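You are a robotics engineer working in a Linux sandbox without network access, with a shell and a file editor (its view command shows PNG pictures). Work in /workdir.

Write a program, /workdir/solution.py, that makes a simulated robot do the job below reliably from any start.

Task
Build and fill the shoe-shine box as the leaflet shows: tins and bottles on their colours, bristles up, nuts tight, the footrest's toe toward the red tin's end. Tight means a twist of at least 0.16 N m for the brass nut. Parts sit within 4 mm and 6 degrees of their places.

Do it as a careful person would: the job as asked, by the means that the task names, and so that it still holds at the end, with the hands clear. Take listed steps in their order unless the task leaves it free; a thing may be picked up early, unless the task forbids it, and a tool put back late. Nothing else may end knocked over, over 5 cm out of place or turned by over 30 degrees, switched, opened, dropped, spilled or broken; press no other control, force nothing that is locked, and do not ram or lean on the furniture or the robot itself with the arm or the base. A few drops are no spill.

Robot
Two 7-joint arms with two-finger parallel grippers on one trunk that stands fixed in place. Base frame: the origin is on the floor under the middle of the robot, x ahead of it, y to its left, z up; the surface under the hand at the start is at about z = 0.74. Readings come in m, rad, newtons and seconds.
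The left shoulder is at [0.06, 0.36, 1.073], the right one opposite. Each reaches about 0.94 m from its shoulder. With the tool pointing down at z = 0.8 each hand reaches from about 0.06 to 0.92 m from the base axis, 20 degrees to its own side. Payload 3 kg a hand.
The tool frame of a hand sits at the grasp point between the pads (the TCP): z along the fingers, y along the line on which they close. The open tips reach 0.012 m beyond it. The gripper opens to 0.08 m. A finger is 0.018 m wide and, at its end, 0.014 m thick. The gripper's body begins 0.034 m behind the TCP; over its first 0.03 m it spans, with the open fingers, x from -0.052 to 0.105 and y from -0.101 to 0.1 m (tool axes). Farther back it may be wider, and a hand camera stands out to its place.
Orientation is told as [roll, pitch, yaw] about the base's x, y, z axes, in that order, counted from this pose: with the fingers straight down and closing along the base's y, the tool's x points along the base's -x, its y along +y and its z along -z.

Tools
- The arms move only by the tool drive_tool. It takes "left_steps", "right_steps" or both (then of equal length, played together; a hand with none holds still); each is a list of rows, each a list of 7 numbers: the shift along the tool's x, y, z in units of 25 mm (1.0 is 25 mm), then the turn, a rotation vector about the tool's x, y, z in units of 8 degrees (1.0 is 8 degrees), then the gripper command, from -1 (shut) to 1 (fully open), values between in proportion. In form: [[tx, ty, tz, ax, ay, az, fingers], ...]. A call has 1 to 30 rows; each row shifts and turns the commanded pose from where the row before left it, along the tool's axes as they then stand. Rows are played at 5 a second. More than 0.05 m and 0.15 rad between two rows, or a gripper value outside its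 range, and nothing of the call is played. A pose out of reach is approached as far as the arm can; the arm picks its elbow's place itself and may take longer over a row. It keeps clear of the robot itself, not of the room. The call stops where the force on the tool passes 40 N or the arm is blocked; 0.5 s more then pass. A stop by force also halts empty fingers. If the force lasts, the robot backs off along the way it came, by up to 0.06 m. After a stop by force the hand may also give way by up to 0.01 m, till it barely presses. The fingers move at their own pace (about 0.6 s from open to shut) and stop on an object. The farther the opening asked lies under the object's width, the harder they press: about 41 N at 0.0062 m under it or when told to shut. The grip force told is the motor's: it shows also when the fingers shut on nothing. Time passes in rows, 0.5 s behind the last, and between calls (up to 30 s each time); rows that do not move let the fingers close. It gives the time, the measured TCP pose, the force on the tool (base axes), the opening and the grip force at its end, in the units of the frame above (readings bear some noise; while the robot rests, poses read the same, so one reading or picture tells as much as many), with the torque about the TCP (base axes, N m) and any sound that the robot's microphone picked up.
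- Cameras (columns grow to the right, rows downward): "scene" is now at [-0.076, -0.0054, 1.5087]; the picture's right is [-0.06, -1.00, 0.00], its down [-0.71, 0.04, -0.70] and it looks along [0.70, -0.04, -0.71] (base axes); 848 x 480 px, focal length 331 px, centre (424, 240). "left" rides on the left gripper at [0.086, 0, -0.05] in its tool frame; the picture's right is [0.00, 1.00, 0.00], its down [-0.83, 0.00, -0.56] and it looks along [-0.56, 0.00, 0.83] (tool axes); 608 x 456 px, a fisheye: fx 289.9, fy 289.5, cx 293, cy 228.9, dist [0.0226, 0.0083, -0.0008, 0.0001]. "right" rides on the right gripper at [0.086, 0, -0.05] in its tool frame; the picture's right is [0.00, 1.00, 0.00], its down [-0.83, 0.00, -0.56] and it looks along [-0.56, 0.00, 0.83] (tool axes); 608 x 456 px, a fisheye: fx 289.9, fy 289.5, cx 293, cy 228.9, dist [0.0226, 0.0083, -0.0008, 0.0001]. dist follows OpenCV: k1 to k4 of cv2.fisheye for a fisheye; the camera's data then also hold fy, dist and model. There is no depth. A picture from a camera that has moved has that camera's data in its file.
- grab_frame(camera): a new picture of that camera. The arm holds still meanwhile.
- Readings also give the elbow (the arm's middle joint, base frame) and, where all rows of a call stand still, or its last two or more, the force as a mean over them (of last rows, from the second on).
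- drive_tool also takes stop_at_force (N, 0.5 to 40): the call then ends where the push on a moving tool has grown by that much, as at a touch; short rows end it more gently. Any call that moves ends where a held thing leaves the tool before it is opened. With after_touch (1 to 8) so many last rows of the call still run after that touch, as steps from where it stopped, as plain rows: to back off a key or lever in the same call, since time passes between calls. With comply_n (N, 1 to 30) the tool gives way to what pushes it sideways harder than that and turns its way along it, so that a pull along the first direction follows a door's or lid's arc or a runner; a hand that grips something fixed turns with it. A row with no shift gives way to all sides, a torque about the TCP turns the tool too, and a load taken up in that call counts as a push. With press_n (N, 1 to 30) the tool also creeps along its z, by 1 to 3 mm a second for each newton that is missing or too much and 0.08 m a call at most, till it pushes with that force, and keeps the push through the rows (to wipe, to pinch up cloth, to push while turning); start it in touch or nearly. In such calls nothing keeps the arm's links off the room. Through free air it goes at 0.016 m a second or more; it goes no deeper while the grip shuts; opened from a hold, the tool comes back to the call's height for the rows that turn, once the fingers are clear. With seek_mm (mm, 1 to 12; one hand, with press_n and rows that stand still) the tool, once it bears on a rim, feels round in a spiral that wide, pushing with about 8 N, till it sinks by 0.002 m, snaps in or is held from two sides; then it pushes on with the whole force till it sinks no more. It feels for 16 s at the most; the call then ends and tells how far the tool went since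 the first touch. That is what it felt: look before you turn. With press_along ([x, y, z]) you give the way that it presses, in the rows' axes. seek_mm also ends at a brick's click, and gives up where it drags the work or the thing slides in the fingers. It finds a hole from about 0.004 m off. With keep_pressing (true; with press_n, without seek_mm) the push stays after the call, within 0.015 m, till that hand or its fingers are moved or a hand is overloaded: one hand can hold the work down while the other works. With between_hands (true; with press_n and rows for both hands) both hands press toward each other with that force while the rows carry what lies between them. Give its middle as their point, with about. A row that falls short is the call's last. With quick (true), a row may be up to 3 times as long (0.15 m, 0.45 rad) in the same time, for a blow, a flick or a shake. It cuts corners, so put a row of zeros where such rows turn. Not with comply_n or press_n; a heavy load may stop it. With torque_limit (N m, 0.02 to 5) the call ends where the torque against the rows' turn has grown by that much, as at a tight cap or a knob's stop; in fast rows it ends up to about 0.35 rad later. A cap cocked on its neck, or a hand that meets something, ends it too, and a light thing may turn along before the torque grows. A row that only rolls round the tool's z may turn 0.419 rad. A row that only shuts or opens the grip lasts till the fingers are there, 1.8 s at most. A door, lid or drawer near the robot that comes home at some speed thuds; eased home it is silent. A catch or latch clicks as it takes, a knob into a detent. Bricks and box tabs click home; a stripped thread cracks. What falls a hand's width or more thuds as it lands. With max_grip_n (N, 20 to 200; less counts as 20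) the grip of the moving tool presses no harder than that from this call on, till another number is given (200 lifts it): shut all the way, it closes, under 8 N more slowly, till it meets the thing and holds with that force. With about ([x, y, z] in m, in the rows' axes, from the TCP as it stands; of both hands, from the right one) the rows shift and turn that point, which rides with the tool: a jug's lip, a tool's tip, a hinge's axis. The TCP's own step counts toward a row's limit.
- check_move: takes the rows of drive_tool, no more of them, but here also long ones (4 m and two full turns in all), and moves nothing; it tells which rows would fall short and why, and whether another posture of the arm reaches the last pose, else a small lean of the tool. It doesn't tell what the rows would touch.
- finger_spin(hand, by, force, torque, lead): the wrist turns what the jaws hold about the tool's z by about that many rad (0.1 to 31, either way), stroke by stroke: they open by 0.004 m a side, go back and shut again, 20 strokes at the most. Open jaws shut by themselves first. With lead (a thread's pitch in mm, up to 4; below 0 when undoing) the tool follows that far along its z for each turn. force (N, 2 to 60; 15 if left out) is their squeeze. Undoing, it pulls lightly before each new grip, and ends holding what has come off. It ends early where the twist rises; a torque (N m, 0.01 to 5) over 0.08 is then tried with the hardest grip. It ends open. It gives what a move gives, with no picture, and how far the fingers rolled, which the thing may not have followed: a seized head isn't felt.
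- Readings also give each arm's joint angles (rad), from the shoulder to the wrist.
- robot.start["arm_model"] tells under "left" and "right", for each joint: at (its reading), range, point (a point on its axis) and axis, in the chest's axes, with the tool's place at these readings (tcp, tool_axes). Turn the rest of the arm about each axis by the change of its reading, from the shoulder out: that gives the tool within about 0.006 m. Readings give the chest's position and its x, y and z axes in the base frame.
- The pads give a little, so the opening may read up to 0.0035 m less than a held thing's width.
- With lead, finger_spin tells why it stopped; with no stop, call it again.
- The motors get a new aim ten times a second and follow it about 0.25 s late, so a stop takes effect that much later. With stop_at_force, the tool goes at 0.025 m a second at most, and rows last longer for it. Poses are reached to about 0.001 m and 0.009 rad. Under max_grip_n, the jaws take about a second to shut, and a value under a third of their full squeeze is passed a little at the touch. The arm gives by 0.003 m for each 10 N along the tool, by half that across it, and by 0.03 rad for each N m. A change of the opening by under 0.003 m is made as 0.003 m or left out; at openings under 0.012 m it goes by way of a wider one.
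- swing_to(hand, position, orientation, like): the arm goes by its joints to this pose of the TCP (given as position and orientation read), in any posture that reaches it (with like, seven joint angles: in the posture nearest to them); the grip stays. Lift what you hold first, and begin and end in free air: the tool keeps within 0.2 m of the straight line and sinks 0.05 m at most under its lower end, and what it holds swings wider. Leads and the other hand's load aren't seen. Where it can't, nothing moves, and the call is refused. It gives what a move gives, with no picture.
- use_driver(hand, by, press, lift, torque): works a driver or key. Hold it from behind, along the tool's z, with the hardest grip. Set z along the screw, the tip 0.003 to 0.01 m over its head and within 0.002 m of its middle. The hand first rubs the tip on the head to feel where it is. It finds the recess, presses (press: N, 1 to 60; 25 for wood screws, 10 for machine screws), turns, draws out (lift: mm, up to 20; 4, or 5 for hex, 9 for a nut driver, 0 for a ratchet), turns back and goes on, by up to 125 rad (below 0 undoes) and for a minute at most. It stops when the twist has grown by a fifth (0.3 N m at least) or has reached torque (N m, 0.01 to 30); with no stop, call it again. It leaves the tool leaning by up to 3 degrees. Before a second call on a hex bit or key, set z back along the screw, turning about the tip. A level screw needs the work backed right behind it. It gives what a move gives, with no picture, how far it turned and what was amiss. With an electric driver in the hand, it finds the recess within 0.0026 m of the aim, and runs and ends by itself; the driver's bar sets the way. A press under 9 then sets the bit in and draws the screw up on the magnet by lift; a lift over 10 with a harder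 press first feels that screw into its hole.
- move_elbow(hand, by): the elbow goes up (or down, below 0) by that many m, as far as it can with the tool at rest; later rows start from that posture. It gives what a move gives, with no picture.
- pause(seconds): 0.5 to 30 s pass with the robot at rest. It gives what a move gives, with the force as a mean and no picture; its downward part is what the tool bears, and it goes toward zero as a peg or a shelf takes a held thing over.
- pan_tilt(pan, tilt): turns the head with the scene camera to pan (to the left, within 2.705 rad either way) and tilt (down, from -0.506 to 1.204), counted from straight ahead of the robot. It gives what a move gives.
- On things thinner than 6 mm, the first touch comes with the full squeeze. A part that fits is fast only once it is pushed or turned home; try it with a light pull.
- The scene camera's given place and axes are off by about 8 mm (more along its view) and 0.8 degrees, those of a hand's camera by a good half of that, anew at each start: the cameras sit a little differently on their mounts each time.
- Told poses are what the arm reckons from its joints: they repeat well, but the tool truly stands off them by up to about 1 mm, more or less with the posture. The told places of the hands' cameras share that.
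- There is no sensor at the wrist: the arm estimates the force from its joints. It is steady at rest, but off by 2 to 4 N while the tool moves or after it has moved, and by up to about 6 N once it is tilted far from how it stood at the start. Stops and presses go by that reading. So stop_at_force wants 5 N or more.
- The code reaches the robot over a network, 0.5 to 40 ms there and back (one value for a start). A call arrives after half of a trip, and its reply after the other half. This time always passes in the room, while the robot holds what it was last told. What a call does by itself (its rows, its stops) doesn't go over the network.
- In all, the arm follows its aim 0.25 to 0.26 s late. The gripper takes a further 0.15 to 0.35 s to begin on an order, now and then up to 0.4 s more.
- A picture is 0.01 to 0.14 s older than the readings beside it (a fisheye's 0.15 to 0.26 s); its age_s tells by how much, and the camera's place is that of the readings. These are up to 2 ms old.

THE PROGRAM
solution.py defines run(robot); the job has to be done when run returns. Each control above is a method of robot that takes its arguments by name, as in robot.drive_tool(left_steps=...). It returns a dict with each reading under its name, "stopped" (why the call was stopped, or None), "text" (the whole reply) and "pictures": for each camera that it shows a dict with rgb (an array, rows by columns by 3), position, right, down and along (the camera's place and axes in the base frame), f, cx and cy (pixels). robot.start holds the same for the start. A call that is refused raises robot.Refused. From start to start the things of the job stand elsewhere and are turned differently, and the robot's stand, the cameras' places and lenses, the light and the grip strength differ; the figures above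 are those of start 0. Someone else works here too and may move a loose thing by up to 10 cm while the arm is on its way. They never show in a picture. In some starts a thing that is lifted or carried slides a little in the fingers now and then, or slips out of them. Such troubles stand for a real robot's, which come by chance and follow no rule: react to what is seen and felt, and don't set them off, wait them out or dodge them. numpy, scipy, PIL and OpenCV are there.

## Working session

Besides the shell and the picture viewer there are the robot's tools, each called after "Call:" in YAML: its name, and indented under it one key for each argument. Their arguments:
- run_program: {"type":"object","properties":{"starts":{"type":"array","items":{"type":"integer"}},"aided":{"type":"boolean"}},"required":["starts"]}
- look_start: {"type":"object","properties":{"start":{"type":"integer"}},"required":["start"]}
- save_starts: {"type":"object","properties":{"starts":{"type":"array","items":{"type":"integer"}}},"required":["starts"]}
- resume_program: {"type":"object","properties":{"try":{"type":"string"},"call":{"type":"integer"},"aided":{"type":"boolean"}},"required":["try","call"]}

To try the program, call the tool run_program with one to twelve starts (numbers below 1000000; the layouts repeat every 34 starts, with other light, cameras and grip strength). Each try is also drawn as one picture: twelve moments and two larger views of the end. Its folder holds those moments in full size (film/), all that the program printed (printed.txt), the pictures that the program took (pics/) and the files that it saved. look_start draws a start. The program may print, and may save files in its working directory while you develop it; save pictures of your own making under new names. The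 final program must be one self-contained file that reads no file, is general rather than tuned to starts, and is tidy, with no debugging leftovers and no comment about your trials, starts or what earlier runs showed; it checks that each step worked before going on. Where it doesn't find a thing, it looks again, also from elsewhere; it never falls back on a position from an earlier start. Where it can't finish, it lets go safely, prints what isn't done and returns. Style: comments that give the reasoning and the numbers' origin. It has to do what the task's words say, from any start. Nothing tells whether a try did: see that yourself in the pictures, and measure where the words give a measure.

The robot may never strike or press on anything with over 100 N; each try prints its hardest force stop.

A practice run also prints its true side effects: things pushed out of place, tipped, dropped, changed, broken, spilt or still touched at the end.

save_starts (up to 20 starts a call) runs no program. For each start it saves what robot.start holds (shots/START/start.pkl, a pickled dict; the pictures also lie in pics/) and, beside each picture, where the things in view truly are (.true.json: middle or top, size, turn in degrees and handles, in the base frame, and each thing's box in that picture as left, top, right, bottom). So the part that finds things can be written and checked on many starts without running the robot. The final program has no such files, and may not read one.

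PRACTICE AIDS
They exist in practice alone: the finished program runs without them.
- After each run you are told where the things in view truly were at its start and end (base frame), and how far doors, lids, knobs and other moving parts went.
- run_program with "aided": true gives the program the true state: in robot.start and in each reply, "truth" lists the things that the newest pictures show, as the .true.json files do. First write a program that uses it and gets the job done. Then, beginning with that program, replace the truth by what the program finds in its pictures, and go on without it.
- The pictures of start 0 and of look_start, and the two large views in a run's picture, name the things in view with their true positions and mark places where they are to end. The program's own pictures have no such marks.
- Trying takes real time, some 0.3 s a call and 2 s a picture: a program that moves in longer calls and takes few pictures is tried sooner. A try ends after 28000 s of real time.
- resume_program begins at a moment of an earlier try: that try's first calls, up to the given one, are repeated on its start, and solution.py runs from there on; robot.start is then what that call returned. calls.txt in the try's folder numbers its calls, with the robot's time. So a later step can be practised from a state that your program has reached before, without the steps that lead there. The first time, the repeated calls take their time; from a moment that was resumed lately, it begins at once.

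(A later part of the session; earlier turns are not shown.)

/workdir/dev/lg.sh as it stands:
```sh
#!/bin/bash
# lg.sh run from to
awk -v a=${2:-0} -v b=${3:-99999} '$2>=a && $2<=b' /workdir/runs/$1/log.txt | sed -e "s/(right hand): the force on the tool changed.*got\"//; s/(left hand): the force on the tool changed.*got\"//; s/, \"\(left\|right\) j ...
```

```bash
cd /workdir/dev; cat src/70_job*; cat x3.py
```

```text
# ---------------------------------------------------------------------------
# The job
# ---------------------------------------------------------------------------

TRIES = 12           # carries and looks spent on one place before the job is given up
TWIST_TIGHT = 0.25   # N m; half as much again as the 0.16 that counts as tight
TOUCH, PUSH = 7, 15  # N; the force reading is off by up to 4 N while the arm moves
SEATED = 3.5 * MM    # a part that stays higher than this has caught on something; the lowest rim is 6 mm high
LOOSE_PARTS = (-0.245, 0.21, -0.57, -0.1)   # the work board's right end and the table round it
TABLE = (-0.27, 0.27, -0.6, 0.6)


def downward(x, y, z, yaw=0.0, pitch=0.0):
    return shift(x, y, z) @ turn(z=yaw) @ turn(y=pitch) @ DOWN


class Job:
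    def __init__(self, robot):
        self.robot = robot
        self.arms = [Arm(robot, side) for side in ('right', 'left')]
        self.scene = Scene()

    # -- Looking ------------------------------------------------------------

    def spot_base(self):
        """The base's pose in the robot's axes, to about 3 cm, from the head camera."""
        best = (-1.0, None)
        for head in (None, (0.0, 0.85), (0.3, 0.8), (-0.3, 0.8)):
            if head:
                self.robot.pan_tilt(pan=head[0], tilt=head[1])
            self.robot.pause(seconds=0.5)
            view = View(self.robot.grab_frame(camera='scene')['pictures']['scene'], np.eye(4))
            # The table is at 0.74 m, and the hands reach it from about 0.45 to 0.95 m ahead.
            found = match_base(view, shift(0.7, 0, 0.74 - TABLE_Z), 0.25, np.arange(-20, 21, 5) * DEG, 4 * MM)
            best = max(best, found, key=lambda found: found[0])
            if best[0] > 0.4:
                break
        return best[1]

    def calibrate_arm(self, arm, guess):
        """Looks at the base from four sides, which fixes the arm's pose of the box and its camera's errors."""
        for turned in (0, 20 * DEG, -20 * DEG):
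            arm.box, arm.mount = guess, np.eye(4)
            reach, outward = np.linalg.norm(arm.shoulder[:2]), heading(-arm.shoulder)
            views = []
            for yaw, pitch, back, height in ((0, -10, 0.14, 0.17), (75, 10, 0.09, 0.2), (0, 22, 0.1, 0.2), (-75, 10, 0.09, 0.2)):
                # A hand that leans toward the robot reaches less far.
                back = max(back, reach - (0.66 if pitch > 15 else 0.74))
                pose = turn(z=outward + turned) @ downward(-back, 0, height, yaw * DEG - turned, pitch * DEG)
                arm.move([shift(z=60 * MM) @ pose, pose] if not views else [pose])
                views.append(arm.look())
            base, support = calibrate(views, np.eye(4))
            if support > 0.33:
                break
        else:
            raise Trouble('the base was not found')
        arm.box = guess @ base
        for view in views:
            view.rebase(base)
        # Most of the work board's two ends is bare, so their median colour is the board's.
        board = np.vstack([level_grid(shift(z=BOARD_Z), (-0.195, 0.125), ends, 8 * MM).reshape(-1, 3)
                           for ends in ((-0.43, -0.16), (0.16, 0.43))])
        colours = [sample(view.smooth, view.project(board)[None])[0][view.clear(board, self.scene.others())] for view in views]
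        arm.gain = BOARD_COLOUR / np.median(np.vstack(colours), 0)
        return views

    def survey(self):
        """Finds the base, the leaflet and the loose parts."""
        for arm in self.arms:
            arm.move([arm.park])
        guess, views = self.spot_base(), []
        for arm in self.arms[::-1]:
            views += self.calibrate_arm(arm, guess)
            if arm.side == 'left':
                arm.move([arm.park])
        if not self.scene.find_leaflet(views):
            # Unseen, it is taken to stand as near as it can, right behind the work board.
            self.scene.leaflet.pose = shift(WORK_BOARD.high[0], 0, TABLE_Z)
        arm, views = self.arms[0], []
        for x, y, pitch in ((-0.13, -0.25, 15), (-0.13, -0.41, 15), (0, -0.41, 0), (0, -0.25, 0)):
            self.go(arm, arm.within_reach(downward(x, y, 0.2, 0, pitch * DEG)))
            views.append(arm.look())
        self.scene.search(self.scene.lost, views, LOOSE_PARTS)

    def review(self, point, reach, distance):
        """Looks at a spot from three sides and brings the scene up to date there."""
        views = []
        for _ in range(3):
            arm, pose = viewpoint(sorted(self.arms, key=lambda arm: arm.is_parked), self.scene, point, distance, views)
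            if arm:
                arm.opening = FULL_OPENING
                self.go(arm, pose)
                views.append(arm.look())
        if views:
            self.scene.update(views, around(point, reach))
        for thing in self.scene.things:
            if thing.pose is not None and np.linalg.norm(thing.centre - point) < 60 * MM and distance < 0.22:
                thing.sure = True

    def hunt(self, thing):
        """Looks for a lost part where it was seen last, and then all over the table."""
        spots = [np.array([x, y, BOARD_Z]) for x in (-0.13, 0.13) for y in np.arange(-0.48, 0.5, 0.24)]
        if thing.last_seen is not None:
            last = thing.last_seen * (1, 1, 0)
            spots = [last] + sorted(spots, key=lambda spot: np.linalg.norm(spot - last))
        for spot in spots:
            if thing.pose is None:
                self.review(spot, 0.145, 0.27)
        if thing.pose is None:
            raise Trouble(f'a {thing.kind} was not found')

    # -- Carrying -----------------------------------------------------------

    def go(self, arm, goal):
        """Takes a hand to a pose through free air, after the other one has made room."""
        obstacles = self.scene.obstacles(arm.load)
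        for other in self.arms:
            if other is not arm and not other.is_parked:
                other.move(route(other, obstacles, other.park))
        arm.move(route(arm, obstacles, goal), step=25 * MM if arm.load else 35 * MM)

    def approach(self, thing, leg):
        """Brings the open hand before a thing and looks. Returns the tool's pose for the grasp, or None if the plan no longer fits."""
        arm, scene = leg.arm, self.scene
        grasp = inverse(thing.pose) @ leg.start @ leg.grasp.pose
        planned = thing.pose @ grasp
        arm.opening = min(leg.grasp.width + 2 * SPARE, FULL_OPENING)
        self.go(arm, arm.within_reach(planned @ shift(z=-STAND_OFF)))
        view = arm.look()
        for other in scene.things:
            if other is thing or (other.pose is not None and not other.place and np.linalg.norm(other.centre - planned[:3, 3]) < 0.13):
                score = scene.refit(other, [view], wide=other is thing)
                if score is not None and score < (FOUND if other is thing else DOUBTFUL) and not other.sure:
                    self.review(other.centre, 0.125, 0.21)
                    return None
        tool = thing.pose @ grasp
        room = scene.obstacles(thing).clearance(tool, padded_hand(arm.opening))
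        return tool if room > -1 * MM and apart(tool, planned)[0] < 6 * MM else None

    def take(self, thing, leg, tool):
        arm, grasp = leg.arm, leg.grasp
        arm.settle(tool @ shift(z=-35 * MM), 0.8 * MM)
        stopped = arm.drive([tool], step=4 * MM, stop_at_force=TOUCH + 1)
        if stopped and apart(arm.pose, tool)[0] > 2.5 * MM:
            thing.sure = False
            raise Trouble(f'the fingers met something on their way to the {thing.kind}')
        arm.grip(0)
        # The pads give by up to 3.5 mm.
        if not -4 * MM < arm.gap - grasp.width < 2.5 * MM:
            thing.sure = False
            raise Trouble(f'the fingers shut to {arm.gap / MM:.1f} mm on the {thing.kind}')
        # The pads centre and square the thing; only what lies along them stays as the hand found it.
        off = inverse(arm.pose) @ tool
        arm.load, arm.hold = thing, frame(off[:3, 3] * (1, 0, 1), rotation_vector(off) * (0, 1, 0)) @ inverse(grasp.pose)
        thing.place, thing.sure = None, False
        arm.move([shift(z=30 * MM) @ arm.aim], step=8 * MM)

    def check_hold(self, arm):
        """Looks at the thing in the fingers, which may have slid, and at what it is to be set on."""
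        view, scene, thing = arm.look(), self.scene, arm.load
        scene.track_base([view])
        for other in scene.things:
            if other.place and other.kind in ('end board', 'bridge') and thing.kind in ('bridge', 'nut', 'footrest'):
                scene.refit(other, [view])
        # Between the pads it can only slide and turn in their plane, the tool's x-z plane.
        fits = [fitted([view], thing.shape, thing.pose, spreads, scene.others(thing), wide, arm.pose)
                for spreads, wide in (((1, 0.4, 0.7, 0.4, 0.7, 0.6), False), ((4, 0.5, 4, 0.5, 5, 1), True))]
        thing.pose, support = fits[int(fits[1][1] > fits[0][1] + 0.04)]
        arm.hold = inverse(arm.pose) @ thing.pose
        return support

    def lower(self, arm, goal, mouth, feel):
        """Lowers the held thing from over its holder's mouth. Returns how far above its seat it stays."""
        tool = goal @ inverse(arm.hold)

        def height():
            return arm.pose[2, 3] - tool[2, 3]

        arm.settle(shift(z=mouth + 5 * MM) @ tool)
        arm.drive([shift(z=-3 * MM) @ tool], step=2 * MM, stop_at_force=TOUCH)
        if feel and height() > mouth - 3 * MM:
            arm.drive([arm.aim] * 5, press_n=10, seek_mm=3, press_along=[float(v) for v in -arm.pose[2, :3]])
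            arm.told_aim = arm.told
        if SEATED < height() < mouth - 2 * MM and arm.load.kind != 'nut':
            arm.drive([shift(z=-height() - 4 * MM) @ arm.aim], step=2 * MM, stop_at_force=PUSH)
        return height()

    def let_go(self, arm, width):
        thing = arm.load
        thing.pose, arm.load = rested(thing.shape, arm.pose @ arm.hold), None
        # Under 12 mm the fingers would first open wider of their own accord.
        arm.grip(max(width + 2 * RELEASE, 12.5 * MM))
        arm.back_off()

    def set_in(self, arm, leg):
        """Sets the held thing into its place, with a new look and more feeling each time it catches on the rim."""
        place, scene = leg.place, self.scene
        like = inverse(place.goal(scene)) @ leg.goal
        for attempt in range(4):
            over = shift(z=place.mouth + HOVER) @ place.goal(scene) @ like @ inverse(arm.hold)
            if attempt:
                arm.move([shift(z=over[2, 3] - arm.aim[2, 3]) @ arm.aim, over], step=8 * MM)
            else:
                self.go(arm, over)
            self.check_hold(arm)
            height = self.lower(arm, place.goal(scene) @ like, place.mouth, feel=attempt > 0)
            # A nut comes to rest where its thread begins, half way down the stud's free end.
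            if height < (place.mouth - 4 * MM if place.kind == 'nut' else SEATED):
                return
        raise Trouble(f'the {place.kind} does not go into its place')

    def set_down(self, arm, pose):
        """Sets the held thing down outside the box."""
        self.go(arm, shift(z=RACK_MOUTH + HOVER) @ pose @ inverse(arm.hold))
        self.check_hold(arm)
        self.lower(arm, pose, RACK_MOUTH, feel=False)

    def carry(self, thing, leg):
        tool = self.approach(thing, leg)
        if tool is None:
            return
        arm, origin = leg.arm, tool @ inverse(leg.grasp.pose)
        self.take(thing, leg, tool)
        try:
            if leg.place:
                self.set_in(arm, leg)
            else:
                self.set_down(arm, leg.goal)
        except Trouble:
            if self.still_holds(arm):
                arm.move([shift(z=15 * MM) @ arm.aim], step=8 * MM)
                self.set_down(arm, origin)
                self.let_go(arm, leg.grasp.width)
            raise
        thing.place = leg.place
        if thing.kind == 'nut' and leg.place:
            thing.pose, arm.load = arm.pose @ arm.hold, None
            self.spin(arm, thing, leg.grasp)
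        else:
            self.let_go(arm, leg.grasp.width)
        self.confirm(arm, thing)

    def still_holds(self, arm):
        arm.call('pause', seconds=1)
        if arm.load and arm.gap < 2 * MM:
            arm.load.pose = arm.pose @ arm.hold
            arm.load.lose()
            arm.load = None
        return arm.load is not None

    def confirm(self, arm, thing):
        """Looks at a thing that the hand has just left."""
        view = arm.look()
        self.scene.track_base([view])
        score = self.scene.refit(thing, [view])
        if (score is not None and score < FOUND) or (thing.place and not thing.place.holds(self.scene, thing)):
            self.review(thing.centre, 0.1, 0.21)

    # -- The nuts -----------------------------------------------------------

    def spin(self, arm, nut, grasp):
        """Runs a nut down its stud, with the fingers round it, until its twist has twice reached the one for tight."""
        place, stops = nut.place, 0
        for _ in range(8):
            # The thread has a pitch of 1 mm.
            stopped = arm.call('finger_spin', hand=arm.side, by=31, lead=1, torque=TWIST_TIGHT, force=20)['stopped']
            arm.told_aim, arm.opening = arm.told, arm.gap
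            stops = stops + 1 if stopped and 'torque asked' in stopped else 0
            if stops == 2 or (stopped and not stops):
                break
            # The hand wanders by a millimetre as it turns.
            seat = place.goal(self.scene)[:3, 3]
            height = max(arm.pose[2, 3], seat[2] + grasp.pose[2, 3])
            arm.settle(downward(*seat[:2], height, heading((arm.pose @ DOWN)[:2, 0])), 0.5 * MM)
        place.tight = stops == 2
        if place.tight:
            nut.pose = place.goal(self.scene)
        arm.back_off()

    def tighten(self, place):
        """Takes hold of a nut that is on its stud already."""
        nut = place.filler(self.scene)
        station = Station(self.arms, self.scene.obstacles(nut), 'nut', nut.pose, square=True)
        leg = plan_leg(station, station)
        if not leg:
            raise Trouble('no hand reaches the nut')
        tool = self.approach(nut, leg)
        if tool is not None:
            leg.arm.settle(tool @ shift(z=-20 * MM))
            leg.arm.move([tool], step=4 * MM, stop_at_force=TOUCH)
            self.spin(leg.arm, nut, leg.grasp)
            self.confirm(leg.arm, nut)

    # -- The whole ----------------------------------------------------------

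    def advance(self, places):
        """Does the next thing that brings one of these places nearer to being done."""
        scene = self.scene
        if scene.lost:
            places[0].tries += 1
            return self.hunt(scene.lost[0])
        if places[0].filler(scene):
            places[0].tries += 1
            return self.tighten(places[0])
        place, thing, leg = choose_leg(self.arms, scene, places)
        place.tries += 1
        if not leg:
            parts = [t for t in scene.things if t.kind == place.kind and not t.place]
            place.tries += 2
            self.review(parts[place.tries % len(parts)].centre, 0.125, 0.21)
        elif not is_level(thing.pose) and not thing.sure:
            # One picture does not tell how a thing leans.
            self.review(thing.centre, 0.07, 0.19)
        else:
            self.carry(thing, leg)

    def recover(self):
        """Frees the hands after trouble. What one still holds is lowered onto whatever is under it."""
        for arm in self.arms:
            if not arm.is_parked:
                if self.still_holds(arm):
                    arm.drive([shift(z=-0.3) @ arm.aim], step=5 * MM, stop_at_force=TOUCH)
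                    thing = arm.load
                    self.let_go(arm, arm.gap)
                    thing.lose()
                else:
                    arm.grip(max(arm.opening, arm.gap + 2 * RELEASE))
                    arm.back_off()

    def undone(self):
        """The places of the first step that is not done."""
        steps = ([place for place in step if not place.is_done(self.scene)] for step in self.scene.steps)
        return next((places for places in steps if places), [])

    def build(self):
        while places := self.undone():
            if max(place.tries for place in places) > TRIES:
                return
            try:
                self.advance(places)
            except Trouble as trouble:
                print(f'Trying again: {trouble}.')
                self.recover()

    def finish(self):
        for arm in self.arms:
            if not arm.is_parked:
                arm.move(route(arm, self.scene.obstacles(), arm.park))


def run(robot):
    job = Job(robot)
    try:
        job.survey()
        job.build()
        job.finish()
    except Trouble as trouble:
        print(f'Stopped: {trouble}.')
    left = [place.kind for place in job.scene.places if not place.is_done(job.scene)]
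    print('Not done: ' + ', '.join(left) + '.' if left else 'The box is built and filled.')
import pickle,time,traceback
np.set_printoptions(suppress=True,precision=1,linewidth=200)
NAMES={'small black polish tin':'black tin','small brown polish tin':'brown tin','small red polish tin':'red tin','white lotion bottle':'white bottle','blue lotion bottle':'blue bottle','round dauber':'dauber','buffing brush':'brush','bridge board':'bridge','cast footrest':'footrest','brass nut':'nut','pale divider':'divider','side board':'side board','end board':'end board'}
D=dict(depth=0,t=0,n=0,calls=0,truth=None,job=None,tag='')
def log(*a):
    with open('log.txt','a') as f: print('%4d %6.1f'%(D['calls'],D['t']),' '*D['depth'],*a,file=f)
def ps(T): return '-' if T is None else '%s t%.1f y%.1f'%(T[:3,3]*1000,tilt(T)/DEG,heading(T[:2,0])/DEG)
def brief(a):
    if isinstance(a,Thing): return a.kind
    if isinstance(a,Place): return 'P:'+a.kind
    if isinstance(a,Arm): return a.side
    if isinstance(a,Leg): return '%s c%.1f g%s l%.0f %s'%(a.arm.side,a.cost,a.grasp.pose[:3,3]*1000,np.arctan2(-a.grasp.pose[0,2],-a.grasp.pose[2,2])/DEG,'place' if a.place else 'via '+ps(a.goal))
    if isinstance(a,np.ndarray): return ps(a) if a.shape==(4,4) else str(a*1000)
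    if isinstance(a,list): return '[%s]'%','.join(brief(b) for b in a) if a and not isinstance(a[0],View) else ''
    if isinstance(a,float): return '%.4f'%a
    return '' if isinstance(a,Grasp) else str(a)
def wrap(cls,name,ret=False):
    f=getattr(cls,name)
    def g(self,*a,**k):
        log(name,*[brief(b) for b in a]); D['depth']+=1; D['tag']=name
        try: r=f(self,*a,**k)
        except Trouble as e: log('TROUBLE',name,str(e)[:300]); raise
        finally: D['depth']-=1
        if ret: log(' ->',brief(r))
        return r
    setattr(cls,name,g)
for n in 'review hunt carry take set_down let_go confirm spin tighten recover finish'.split(): wrap(Job,n)
for n in 'approach lower'.split(): wrap(Job,n,True)
def terr(th):
    j=D['job']
    if not D['truth'] or th.pose is None or 'B' not in D: return ''
    c=[(carry(inverse(D['B']),t['centre']),t) for t in D['truth'] if NAMES.get(t['name'])==th.kind]
    if not c: return 'unseen'
    q,t=min(c,key=lambda e:np.linalg.norm(e[0]-th.centre)); return 'err%s T%s Y%s'%((th.centre-q)*1000,t.get('tilt'),t.get('yaw'))
class Spy:
    def __init__(s,r): s.r=r; s.start=r.start; s.Refused=r.Refused
    def __getattr__(s,name):
        def g(**k):
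            r=getattr(s.r,name)(**k); D['calls']+=1; D['t']=r.get('time',D['t'])
            if name=='grab_frame' and r.get('truth'):
                D['truth']=r['truth']; c=[t for t in r['truth'] if t['name']=='bridge board']
                if c and 'B' not in D: D['B']=shift(c[0]['centre'][0]+.16,c[0]['centre'][1],.766)
            if r.get('stopped') or r.get('heard') or name=='finger_spin' or 'seek_mm' in k:
                h='left' if 'left_steps' in k or k.get('hand')=='left' else 'right'
                log('  *',name,{a:b for a,b in k.items() if not a.endswith('steps')},{a:b for a,b in r.items() if not a.startswith(('left_','right_','chest','truth','pictures','text','head','time'))},r.get(h+'_wrist_force'),r.get(h+'_finger_gap'))
            return r
        return g
_look=Arm.look
def look(a):
    v=_look(a); D['n']+=1; sc=D['job'].scene
    ok,jpg=cv2.imencode('.png',v.rgb.astype(np.uint8))
    pickle.dump(dict(view={k:w for k,w in v.__dict__.items() if k not in('smooth','slopes','in_front','rgb')}|dict(mount=v.mount.copy()),png=jpg,tool=a.pose,gap=a.gap,things=[(t.kind,t.pose,bool(t.place)) for t in sc.things],base=sc.base.pose,leaflet=sc.leaflet.pose,hold=a.hold if a.load else None,load=a.load and sc.things.index(a.load),truth=D['truth'],B=D.get('B'),box=a.box),open('v_%03d.pkl'%D['n'],'wb'))
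    log('look',D['n'],a.side,'gap %.1f'%(a.gap*1000),'q7 %.0f'%(a.read('joint angles')[6]/DEG),'miss %.1f %.1f'%(apart(a.pose,a.aim)[0]*1000,apart(a.pose,a.aim)[1]/DEG)); return v
Arm.look=look
_refit=Scene.refit
def refit(s,th,views,wide=False):
    old=th.pose; r=_refit(s,th,views,wide)
    log('refit',th.kind,'P' if th.place else '','None' if r is None else '%.2f d%s a%.1f'%(r,(th.centre-carry(old,th.shape.centre))*1000,apart(old,th.pose)[1]/DEG),terr(th) if r else ''); return r
Scene.refit=refit
_track=Scene.track_base
def track(s,views):
    r=_track(s,views); log('base %.2f'%r,s.base.pose[:3,3]*1000,rotation_vector(s.base.pose)/DEG); return r
Scene.track_base=track
_search=Scene.search
def search(s,things,views,region):
    t0=time.time(); _search(s,things,views,region)
    for t in things: log('found',t.kind,ps(t.pose),'' if t.pose is None else '%.2f'%likeness(views,t.shape,t.pose,s.others(t))[0],terr(t))
    if things: log('search took %.0f'%(time.time()-t0),'leaflet',ps(s.leaflet.pose))
Scene.search=search
_hold=Job.check_hold
def hold(j,a):
    H=a.hold; r=_hold(j,a); d=a.hold@inverse(H)
    log('hold %.2f'%r,d[:3,3]*1000,rotation_vector(d)/DEG,terr(a.load)); return r
Job.check_hold=hold
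_cal=Job.calibrate_arm
def cal(j,a,g):
    r=_cal(j,a,g); log('calibrated',a.side,a.box[:3,3]*1000,a.mount[:3,3]*1000,a.gain*100); return r
Job.calibrate_arm=cal
_init=Job.__init__
def init(j,robot):
    D['job']=j; _init(j,Spy(robot))
Job.__init__=init
_run=run
def run(robot):
    try: _run(robot)
    except Exception: log(traceback.format_exc()); raise
    sc=D['job'].scene; log('END',[(p.kind,p.tries) for p in sc.places if p.tries>1],[p.kind for p in sc.places if not p.is_done(sc)])
```

```bash
cd /workdir; cat dev/lib.py
```

```text
import glob, os, pickle, sys, time
for _f in sorted(glob.glob('/workdir/dev/src/[0-8]*.py')):
    exec(compile(open(_f).read(), _f, 'exec'))
from vis0 import load, sheet
from explib import rot_of
np.set_printoptions(suppress=True, linewidth=200, precision=3)
def overlay(view, items, zoom=3, crop=None, others=(), gamma=0.7, size=None):
    pts=[Sighting(view,s,T,others,3) for s,T in items]
    allp=np.vstack([p.pixels for p in pts])
    if crop is None:
        if len(allp)==0: return np.zeros((10,10,3),np.uint8)
        lo=allp.min(0)-12; hi=allp.max(0)+12
    else: lo,hi=np.array(crop[:2],float),np.array(crop[2:],float)
    if size:
        c=(lo+hi)/2; zoom=min(size[0]/(hi-lo)[0],size[1]/(hi-lo)[1]); lo=c-np.array(size)/zoom/2; hi=c+np.array(size)/zoom/2
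    w,h=np.round((hi-lo)*zoom).astype(int)
    A=np.array([[zoom,0,-lo[0]*zoom],[0,zoom,-lo[1]*zoom]])
    im=cv2.warpAffine(view.rgb,A,(int(w),int(h)),flags=cv2.INTER_CUBIC)
    im=(255*(np.clip(im,0,255)/255)**gamma).astype(np.uint8)
    for p in pts:
        for q,s in zip(p.pixels,p.silhouette):
            cv2.circle(im,tuple(np.round((q-lo)*zoom*16).astype(int).tolist()),20,(0,255,0) if s else (0,255,255),-1,cv2.LINE_AA,4)
    return im
def d6(d): return frame(d[:3],d[3:6])

def shapefit(build, par, free, obs, blur=(2,1.5,1.1,0.8,0.7,0.7), psd=2.0, verbose=True, maxpts=None):
    """obs: list of dict(view, key, T, others); blocks: obs with the same key share a pose nudge (sd given), same mkey share a mount nudge"""
    global spread, SKIN_STEP, circle
    sp0, ss0, ci0 = spread, SKIN_STEP, circle
    SKIN_STEP=1.0
    rec=[]
    def sp_rec(a,b,step):
        o=sp0(a,b,step); rec.append(len(o)); return o
    def ci_rec(r,x=0.,y=0.):
        o=ci0(r,x,y); rec.append(len(o)); return o
    def sp_play(a,b,step):
        n=next(it); return a+(b-a)*((np.arange(n)+.5)/n)[:,None]
    def ci_play(r,x=0.,y=0.):
        n=next(it); an=np.arange(n)*2*np.pi/n; return np.c_[np.cos(an),np.sin(an)]*r*(1+(np.pi/n)**2/3)+(x,y)
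    par=dict(par); p0=dict(par)
    keys={}
    for o in obs:
        for k in ('key','mkey'):
            if o.get(k) is not None: keys.setdefault(o[k],len(keys))
    nf=len(free); N=nf+6*len(keys); acc=np.zeros(N); sd=np.full(N,float(psd))
    for o in obs:
        if o.get('key') is not None: i=nf+6*keys[o['key']]; sd[i:i+6]=o['sd']
        if o.get('mkey') is not None: i=nf+6*keys[o['mkey']]; sd[i:i+6]=o['msd']
    for near in blur:
        rec.clear(); spread,circle=sp_rec,ci_rec; S=build(**par); D=[]
        for k in free:
            it=iter(rec); spread,circle=sp_play,ci_play
            D.append((build(**{**par,k:par[k]+0.01}).edges[:,:3]-S.edges[:,:3])/0.01)
        spread,circle=sp0,ci0
        look={}
        for i,e in enumerate(S.edges): look[e[:3].tobytes()]=i
        Js=[];O=[];C=[];W=[]
        for o in obs:
            v=o['view']; s=Sighting(v,S,o['T'],o.get('others',()),round(2.5*near+1))
            if len(s.points)==0: continue
            idx=np.array([look[p.tobytes()] for p in s.points]); L=inverse(v.pose)@o['T']
            J=np.zeros((len(idx),N),np.float32)
            for j in range(nf): J[:,j]=np.sum((v.pixels(carry(L,s.points+D[j][idx]*0.01))-s.pixels)*s.normals,1)/0.01
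            for j,e in enumerate(np.eye(6)*1e-5):
                if o.get('key') is not None: J[:,nf+6*keys[o['key']]+j]=s.moved(inverse(v.pose)@nudged(o['T'],e[:3],e[3:]))/1e-5
                if o.get('mkey') is not None: J[:,nf+6*keys[o['mkey']]+j]=s.moved(inverse(d6(e))@L)/1e-5
            Js.append(J*sd.astype(np.float32));O.append(s.offsets);C.append(s.clarity);W.append(s.weights)
        import scipy.sparse as sps
        J=sps.vstack([sps.csr_matrix(j) for j in Js]).astype(float).tocsr();O=np.vstack(O);C=np.vstack(C);W=np.concatenate(W); ch=np.zeros(N)
        for _ in range(15):
            m=O-(J@ch)[:,None]; pull=C*np.exp(-.5*(m/near)**2); pull*=(W/(pull.sum(1)+.25))[:,None]
            A=(J.T@J.multiply((pull.sum(1)/(4*near**2))[:,None])).toarray()+np.eye(N)
            ch=np.linalg.solve(A,J.T@(pull*O).sum(1)/(4*near**2)-acc)
        acc+=ch; d=ch*sd
        for j,k in enumerate(free): par[k]+=d[j]
        done=set()
        for o in obs:
            if o.get('key') is not None and id(o['T']) not in done:
                done.add(id(o['T'])); e=d[nf+6*keys[o['key']]:][:6]; o['T'][:]=nudged(o['T'],e[:3],e[3:])
            if o.get('mkey') is not None and id(o['view'].mount) not in done:
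                done.add(id(o['view'].mount)); o['view'].mount[:]=o['view'].mount@d6(d[nf+6*keys[o['mkey']]:][:6])
    err=np.sqrt(np.diag(np.linalg.inv(A)))*sd
    SKIN_STEP=ss0
    if verbose:
        print('support',np.average((C*np.exp(-.5*m**2)).max(1),weights=W).round(3),' '.join(f'{k}={par[k]:.2f}({err[j]:.2f})' for j,k in enumerate(free)))
    return par
def toolpose(d,h): 
    T=np.eye(4); T[:3,:3]=rot_of(d['reading'][h+'_orientation']); T[:3,3]=d['reading'][h+'_position']; return T
def crude_hand(d,h):
    g=d['reading'][h+'_finger_gap']*500
    return [(Shape(block(-11,11,g-1,g+18,-12,13),block(-11,11,g+3,g+27,-36,-10),block(-11,11,-g+1,-g-18,-12,13),block(-11,11,-g-3,-g-27,-36,-10),block(-24,24,-103,103,-105,-32)),toolpose(d,h))]
RUNS=['007_start6','007_start12']+['009_start%d'%i for i in (0,7,10,17,18,23,24,25)]+['010_start%d'%i for i in (2,9,16,22,30,33)]
def truth(run):
    from lay import things
    return things(int(run.split('start')[1])%34)
def truebase(run):
    c=[t for t in truth(run) if t['name']=='bridge board'][0]['centre']; return shift(c[0]+.16,c[1],.766)
def getview(run,name,M):
    d=load(run,name); h='left' if name[0] in 'lr' and not name.startswith('right') else 'right'
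    v=View(d['pic'],M,crude_hand(d,h)); v.tool=toolpose(d,h); v.gap=d['reading'][h+'_finger_gap']; return v
NAMES={'small black polish tin':'black tin','small brown polish tin':'brown tin','small red polish tin':'red tin','white lotion bottle':'white bottle','blue lotion bottle':'blue bottle','round dauber':'dauber','buffing brush':'brush','bridge board':'bridge','cast footrest':'footrest','brass nut':'nut','pale divider':'divider','side board':'side board','end board':'end board'}
def calib(run,h='right'): return pickle.load(open('/workdir/dev/cal.pkl','rb'))[run,h]
def tpose(t,run,h='right'):
    B,_=calib(run,h); S=SHAPES[NAMES[t['name']]]
    return B@inverse(truebase(run))@frame(t['centre'],(0,0,t['yaw']*DEG))@frame(-S.centre)
```

```bash
cd /workdir/dev; cat t18.py; ls ../runs/013_start22 | head -20; W=190 ./lg.sh 013_start22 | head -150
```

```text
from lib import *
def logged(f):
    d=pickle.load(open(f,'rb')); v=View.__new__(View); v.__dict__.update(d['view']); v.rgb=v.rgb.astype(np.float32); v.gain=getattr(v,'gain',1.0)
    v.smooth=cv2.GaussianBlur(v.rgb,(0,0),.7); v.slopes=[cv2.Sobel(v.smooth,cv2.CV_32F,*a,scale=1/8) for a in ((1,0),(0,1))]
    v.in_front=[(hand_shape(d['gap']),d['tool'])]; return v,d
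if __name__=='__main__':
  for f in sorted(glob.glob(f'/workdir/runs/{sys.argv[1]}/v_*.pkl'))[:int(sys.argv[2])]:
    if 'pre' in f: continue
    v,d=logged(f); oth=[(SHAPES[k],T) for k,T in d['things']]; t0=time.time()
    P,s=fitted([v],BASE,np.eye(4),(4,4,.7,.12,.12,1),oth,wide=True); t1=time.time()-t0
    Q,s2=fitted([v],BASE,np.eye(4),(1,1,.7,.12,.12,.2),oth)
    print(f.split('/')[-1][2:-4].ljust(24),(P[:3,3]*1000).round(1),(rotation_vector(P)/DEG).round(2),'%.2f %.1fs'%(s,t1),'|',(Q[:3,3]*1000).round(1),'%.2f'%s2)
calls.txt
film
film.png
log.txt
pics
printed.txt
solution.py
v_001.pkl
v_002.pkl
v_003.pkl
v_004.pkl
v_005.pkl
v_006.pkl
v_007.pkl
v_008.pkl
v_009.pkl
v_010.pkl
v_011.pkl
v_012.pkl
v_013.pkl
   7   10.2  look 1 left gap 80.1 q7 3 miss 0.4 0.2
  10   14.1  look 2 left gap 80.1 q7 67 miss 0.6 0.2
  13   17.9  look 3 left gap 80.1 q7 3 miss 0.6 0.2
  16   21.8  look 4 left gap 80.1 q7 -61 miss 1.0 0.3
  16   21.8  calibrated left [755.3   8.7 766.2] [ 1.   5.2 -1.9] [141.1 141.  146.4]
  20   31.5  look 5 right gap 80.1 q7 4 miss 0.8 0.3
  23   35.3  look 6 right gap 80.1 q7 -62 miss 0.8 0.1
  26   39.1  look 7 right gap 80.1 q7 2 miss 0.7 0.3
  29   42.9  look 8 right gap 80.1 q7 67 miss 0.3 0.3
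  29   42.9  calibrated right [755.9  10.3 768.4] [-1.2  0.2  1.7] [123.  119.6 118.3]
  32   56.5  look 9 right gap 80.1 q7 10 miss 1.1 0.2
  35   60.5  look 10 right gap 80.1 q7 -5 miss 1.3 0.2
  38   64.3  look 11 right gap 80.1 q7 -5 miss 0.8 0.2
  41   68.3  look 12 right gap 80.1 q7 9 miss 0.8 0.2
  41   68.3  found black tin [ 111.5 -325.4  -14. ] t0.1 y-0.0 0.78 err[-0.5 -0.4 -0.2] T0 Y173.0
  41   68.3  found brown tin [  90.3 -406.4  -14. ] t0.0 y0.1 0.74 err[-0.7 -0.4 -0.2] T0 Y50.0
  41   68.3  found red tin [-167.3 -270.4  -14. ] t0.0 y0.0 0.53 err[-0.3 -0.4 -0.2] T0 Y-100.0
  41   68.3  found white bottle [  18.  -453.9  -11.4] t90.9 y-2.0 0.60 err[-0.3  0.7  0.1] T90 Y178.0
  41   68.3  found blue bottle [  65.5 -246.1  -14. ] t0.2 y0.0 0.74 err[-0.6 -0.2 -0.6] T0 Y137.0
  41   68.3  found dauber [ -46.8 -195.3  -14. ] t0.0 y-0.1 0.68 err[-0.8 -0.3 -0.8] T0 Y-1.0
  41   68.3  found brush [ -95.9 -450.   -14. ] t0.1 y-160.7 0.40 err[-1.9 -0.   2.2] T19 Y-153.0
  41   68.3  found nut [ -88.6 -233.5  -14. ] t0.0 y0.2 0.67 err[-0.6 -0.5  0. ] T0 Y145.0
  41   68.3  found nut [ -88.5 -364.5  -14. ] t0.0 y0.0 0.64 err[-0.5 -0.5  0. ] T0 Y13.0
  41   68.3  found footrest [  -0.5 -340.3   -1. ] t0.1 y-90.0 0.86 err[-0.5 -0.  -2.3] T0 Y-90.0
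  41   68.3  search took 73 leaflet [185.7  89.8 -21.3] t0.1 y4.0
  41   68.3  carry red tin right c0.7 g[ 0.  0. 21.] l-0 place
  44  102.9    look 13 right gap 61.9 q7 -45 miss 0.7 0.2
  44  102.9    refit red tin  0.47 d[-0.2  0.7  0. ] a0.1 err[-0.5  0.3 -0.2] T0 Y-100.0
  44  102.9    refit nut  0.55 d[-1.3  0.2  0. ] a0.0 err[-1.9 -0.4  0. ] T0 Y145.0
  44  102.9    refit nut  0.74 d[-1.3  1.6  0. ] a0.0 err[-1.8  1.1  0. ] T0 Y13.0
  44  102.9    -> [-167.5 -269.7    7. ] t179.9 y-120.4
  51  115.3   look 14 right gap 50.8 q7 -45 miss 0.6 0.3
  51  115.3   base 0.40 [-0.1  0.7  0.2] [ 0.1 -0.1 -0. ]
  51  115.3   hold 0.34 [-1.1 -0.1  2.2] [ 0.  -1.4  0. ] err[-0.5  1.  -1. ] T0 Y-84.0
  51  115.3   lower right [-37.2 -72.3   0.1] t0.1 y75.0 0.0070
  53  119.2    -> -0.0003
  58  124.0    look 15 right gap 57.7 q7 -45 miss 0.9 0.2
  58  124.0    base 0.47 [-0.6  0.3 -0. ] [-0. -0.  0.]
  58  124.0    refit red tin P 0.44 d[-0.1 -1.1  0.1] a0.2 err[-1.2 -0.2 -1.1] T0 Y-84.0
  58  124.0  carry brown tin right c1.3 g[ 0.  0. 23.] l-10 place
  61  131.2    look 16 right gap 61.9 q7 -27 miss 0.5 0.4
  61  131.2    refit black tin  0.61 d[-0.7  0.1  0. ] a0.1 err[-1.2 -0.3 -0.2] T0 Y173.0
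  61  131.2    refit brown tin  0.63 d[-0.5  0.4  0. ] a0.0 err[-1.1 -0.1 -0.2] T0 Y50.0
  61  131.2    refit white bottle  0.72 d[-0.3 -0.1  0.4] a1.6 err[-0.6  0.6  0.4] T90 Y178.0
  61  131.2    refit footrest  0.70 d[-0.4 -0.3  1.4] a0.2 err[-1.  -1.3 -1. ] T0 Y-90.0
  61  131.2    -> [  89.9 -406.1    9. ] t170.0 y-159.8
  68  146.1   look 17 right gap 50.4 q7 -15 miss 1.6 0.4
  68  146.1   base 0.45 [0.1 0.4 0. ] [ 0.1 -0.1  0.1]
  68  146.1   hold 0.28 [ 0.4  0.3 -0.2] [ 0.1 -0.2 -0.1] err[-0.9  0.1  1.2] T0 Y75.0
  68  146.1   lower right [-36.9   0.4  -0. ] t0.1 y45.4 0.0070
  76  158.8      * drive_tool F7 row 8 } [0.7, 0.0, 0.5] 0.0504
  76  158.8    -> 0.0023
  81  163.2    look 18 right gap 57.4 q7 -15 miss 0.5 0.3
  81  163.2    base 0.49 [0.1 0.3 0.2] [ 0.1 -0.1  0.1]
  81  163.2    refit brown tin P 0.30 d[-0.9 -0.2 -1.3] a0.2 err[-0.4 -0.5 -0.1] T0 Y75.0
  81  163.2    review [-37.4   0.5  11.9] 0.1000 0.2100
  84  169.5     look 19 right gap 80.1 q7 -84 miss 1.1 0.3
  87  176.1     look 20 right gap 80.1 q7 37 miss 0.6 0.6
  90  183.0     look 21 right gap 80.1 q7 -103 miss 0.4 0.5
  90  183.0     base 0.51 [-0.1  0.  -0.1] [ 0.1 -0.1  0. ]
  90  183.0     refit brown tin P 0.33 d[ 0.9 -0.7 -0.6] a0.3 err[ 0.3 -1.5 -0.9] T0 Y75.0
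  90  183.0     refit red tin P 0.52 d[ 0.2 -0.3  0.2] a0.3 err[-0.5 -0.9 -1.1] T0 Y-84.0
  90  183.0  carry black tin right c2.5 g[ 0.  0. 23.] l20 place
  93  191.2    look 22 right gap 61.9 q7 -125 miss 1.4 0.4
  93  191.2    refit black tin  0.74 d[ 0.1 -0.1  0. ] a0.0 err[-1.1 -0.4 -0.2] T0 Y173.0
  93  191.2    refit blue bottle  None 
  93  191.2    refit footrest  None 
  93  191.2    -> [ 110.9 -325.4    9.1] t160.1 y-27.1
 101  207.5   look 23 right gap 50.8 q7 -100 miss 0.8 0.1
 101  207.5   base 0.53 [-0.9  0.2  0.3] [-0.1 -0.2  0.1]
 101  207.5   hold 0.52 [-1.1 -0.1  1.5] [ 0.  -0.1  0. ] err[-0.8  0.5 -0.9] T0 Y178.0
 101  207.5   lower right [-37.9  73.1   0.1] t0.2 y158.8 0.0070
 104  212.8    -> 0.0002
 109  217.7    look 24 right gap 57.7 q7 -98 miss 0.8 0.1
 109  217.7    base 0.56 [-0.5  0.2  0.1] [-0.  -0.2  0. ]
 109  217.7    refit black tin P 0.64 d[-0.3  0.6  0.2] a0.5 err[-0.4  0.6 -0.9] T0 Y178.0
 109  217.7  carry brush right c2.3 g[ 0.  0. 17.] l-10 place
 113  226.7    look 25 right gap 37.4 q7 -33 miss 1.1 0.2
 113  226.7    refit white bottle  0.49 d[-2.3  1.  -0.5] a2.0 err[-2.8  1.6 -0.1] T90 Y178.0
 113  226.7    refit brush  0.36 d[-0.4 -2.1 -0. ] a1.1 err[-2.3 -2.1  2.2] T19 Y-153.0
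 113  226.7    refit nut  0.67 d[-0.7 -2.8  0. ] a0.0 err[-2.5 -1.6  0. ] T0 Y13.0
 113  226.7    -> [ -96.3 -452.1    3. ] t169.9 y-159.5
 120  240.5   look 26 right gap 27.3 q7 -66 miss 1.1 0.1
 120  240.5   base 0.34 [-0.8  0.  -0.2] [-0.2 -0.1  0.1]
 120  240.5   hold 0.28 [-1.4 -0.5  3. ] [-0.4 -2.7  0.2] err[-0.6  0.9 -1.2] T6 Y-89.0
 120  240.5   lower right [ 36.3 -66.4  -0. ] t0.2 y90.1 0.0070
 128  252.2      * drive_tool F7 row 7 } [0.1, 0.5, 0.7] 0.0269
 128  252.2    -> 0.0012
 133  256.8    look 27 right gap 33.3 q7 -65 miss 0.6 0.0
 133  256.8    base 0.42 [-0.4 -0.2 -0.3] [-0.1 -0.2  0. ]
 133  256.8    refit brush P 0.50 d[-0.4 -0.6  0.7] a0.5 err[-0.4 -0.3  0.9] T0 Y-90.0
 133  256.8  carry dauber right c0.7 g[-0.  0. 42.] l-20 place
 136  261.6    look 28 right gap 25.2 q7 -42 miss 1.0 0.2
 136  261.6    refit blue bottle  0.70 d[0.5 0.6 0. ] a0.1 err[-0.2  0.4 -0.6] T0 Y137.0
 136  261.6    refit dauber  0.74 d[-0.1  0.2  0. ] a0.0 err[-1.  -0.2 -0.8] T0 Y-1.0
 136  261.6    refit nut  0.68 d[ 0.7 -0.   0. ] a0.0 err[-1.1 -0.4  0. ] T0 Y145.0
 136  261.6    -> [ -47.  -195.2   28. ] t160.0 y-131.6
 143  273.4   look 29 right gap 15.4 q7 -27 miss 0.8 0.3
 143  273.4   base 0.42 [-0.4  0.   0. ] [-0.  -0.2  0. ]
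 143  273.4   hold 0.34 [ 0.1  0.  -0.3] [ 0.   0.3 -0. ] err[-1.2 -0.5  0.9] T0 Y2.0
 143  273.4   lower right [40.6 -0.9  0.2] t0.2 y51.3 0.0070
 151  285.5      * drive_tool F7 row 8 } [0.3, -0.1, 1.9] 0.0154
 151  285.5    -> 0.0023
 156  290.1    look 30 right gap 21.3 q7 -28 miss 0.9 0.0
 156  290.1    base 0.47 [-0.4 -0.1 -0. ] [-0.  -0.1  0. ]
 156  290.1    refit dauber P 0.52 d[ 0.3 -0.4 -0.6] a0.3 err[-1.  -1.3 -0. ] T0 Y3.0
 156  290.1  carry blue bottle right c1.2 g[ 0.  0. 69.] l-25 place
 159  296.1    look 31 right gap 31.5 q7 -58 miss 1.9 0.5
 159  296.1    refit blue bottle  0.82 d[-0.8 -0.8  0.1] a0.3 err[-1.  -0.5 -0.5] T0 Y137.0
 159  296.1    refit footrest  None 
 159  296.1    -> [  64.8 -246.7   55.1] t154.4 y-124.0
 166  309.0   look 32 right gap 21.0 q7 -9 miss 0.6 0.4
 166  309.0   base 0.45 [-0.4 -0.1  0.5] [-0.1 -0.   0.1]
 166  309.0   hold 0.36 [-0.7  0.1 -0.1] [-0.2  0.5  0.2] err[-0.6  0.1  0.3] T0 Y119.0
 166  309.0   lower right [40.6 42.   0.5] t0.1 y38.0 0.0070
 169  314.7      * drive_tool F7 row 8 } [0.0, -1.1, 1.1] 0.021
 169  314.7    -> 0.0020
 174  319.1    look 33 right gap 28.0 q7 -8 miss 1.2 0.1
 174  319.1    base 0.52 [-0.3 -0.2  0.1] [-0. -0.  0.]
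 174  319.1    refit blue bottle P 0.64 d[-0.6 -0.1 -1.5] a0.5 err[-0.6 -0.2 -1.2] T0 Y119.0
 174  319.1  review [  14.2 -491.4  -12.1] 0.0700 0.1900
 177  328.6   look 34 right gap 79.8 q7 -78 miss 1.2 0.1
 180  335.2   look 35 right gap 79.8 q7 39 miss 1.7 0.3
 183  342.1   look 36 right gap 79.8 q7 -104 miss 1.5 0.2
 183  342.1   base 0.42 [-1.1 -0.7 -1.6] [ 0.1 -0.  -0. ]
 183  342.1   refit white bottle  0.71 d[ 1.8 -0.7  0.1] a0.9 err[-1.   0.9  0. ] T90 Y178.0
 183  342.1  carry white bottle right c3.6 g[-4.  0. 47.] l-45 via [-175. -205.  -14.] t0.0 y45.0
 187  354.0    look 37 right gap 37.4 q7 56 miss 1.2 0.2
 187  354.0    refit white bottle  0.79 d[-0.6 -0.9  0.4] a0.6 err[-1.7  0.   0.4] T90 Y178.0
 187  354.0    -> [  15.  -501.6   -7.5] t135.8 y87.6
 192  362.0   set_down right [-175. -205.  -14.] t0.0 y45.0
 195  369.7    look 38 right gap 26.6 q7 -97 miss 0.8 0.3
 195  369.7    base 0.40 [-1.2 -0.5 -0.6] [ 0.  -0.1 -0.1]
 195  369.7    hold 0.49 [-4.1  0.3  2.7] [ 0.1  4.6 -0.2] err[-1.3  0.2 -2.7] T1 Y-126.0
 195  369.7    lower right [-175. -205.  -14.] t0.0 y45.0 0.0160
 203  382.5     -> -0.0015
 208  386.9    look 39 right gap 33.6 q7 -66 miss 0.5 0.3
 208  386.9    base 0.37 [-3.7 -2.1 -1. ] [-0.  -0.1 -1.3]
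 208  386.9    refit white bottle  0.55 d[-0.4 -1.2  0.2] a0.1 err[-4.  -2.2 -0.4] T0 Y-126.0
 208  386.9  carry white bottle left c0.3 g[ 0.  0. 69.] l-10 place
 213  401.5    look 40 left gap 31.8 q7 -29 miss 3.0 0.4
 213  401.5    refit white bottle  0.70 d[ 3.7  3.5 -0.2] a0.2 err[-0.3  1.3 -0.6] T0 Y-126.0
 213  401.5    refit nut  0.70 d[ 0.7  1.2 -0. ] a0.0 err[-0.5  0.8  0. ] T0 Y145.0
 213  401.5    -> [-172.3 -202.5   55.1] t169.7 y99.8
 220  415.2   look 41 left gap 22.0 q7 -33 miss 1.9 0.3
 220  415.2   base 0.47 [0.3 0.4 0. ] [-0.2 -0.1 -0.1]
 220  415.2   hold 0.45 [1.  0.1 0.3] [ 0.1 -0.9 -0.1] err[-0.6  1.2 -0.7] T1 Y-100.0
 220  415.2   lower left [41.4 88.3 -0.2] t0.2 y-52.9 0.0070
 223  420.6      * drive_tool F7 row 8 } [0.1, 0.8, 1.3] 0.022
 223  420.6    -> 0.0018
```

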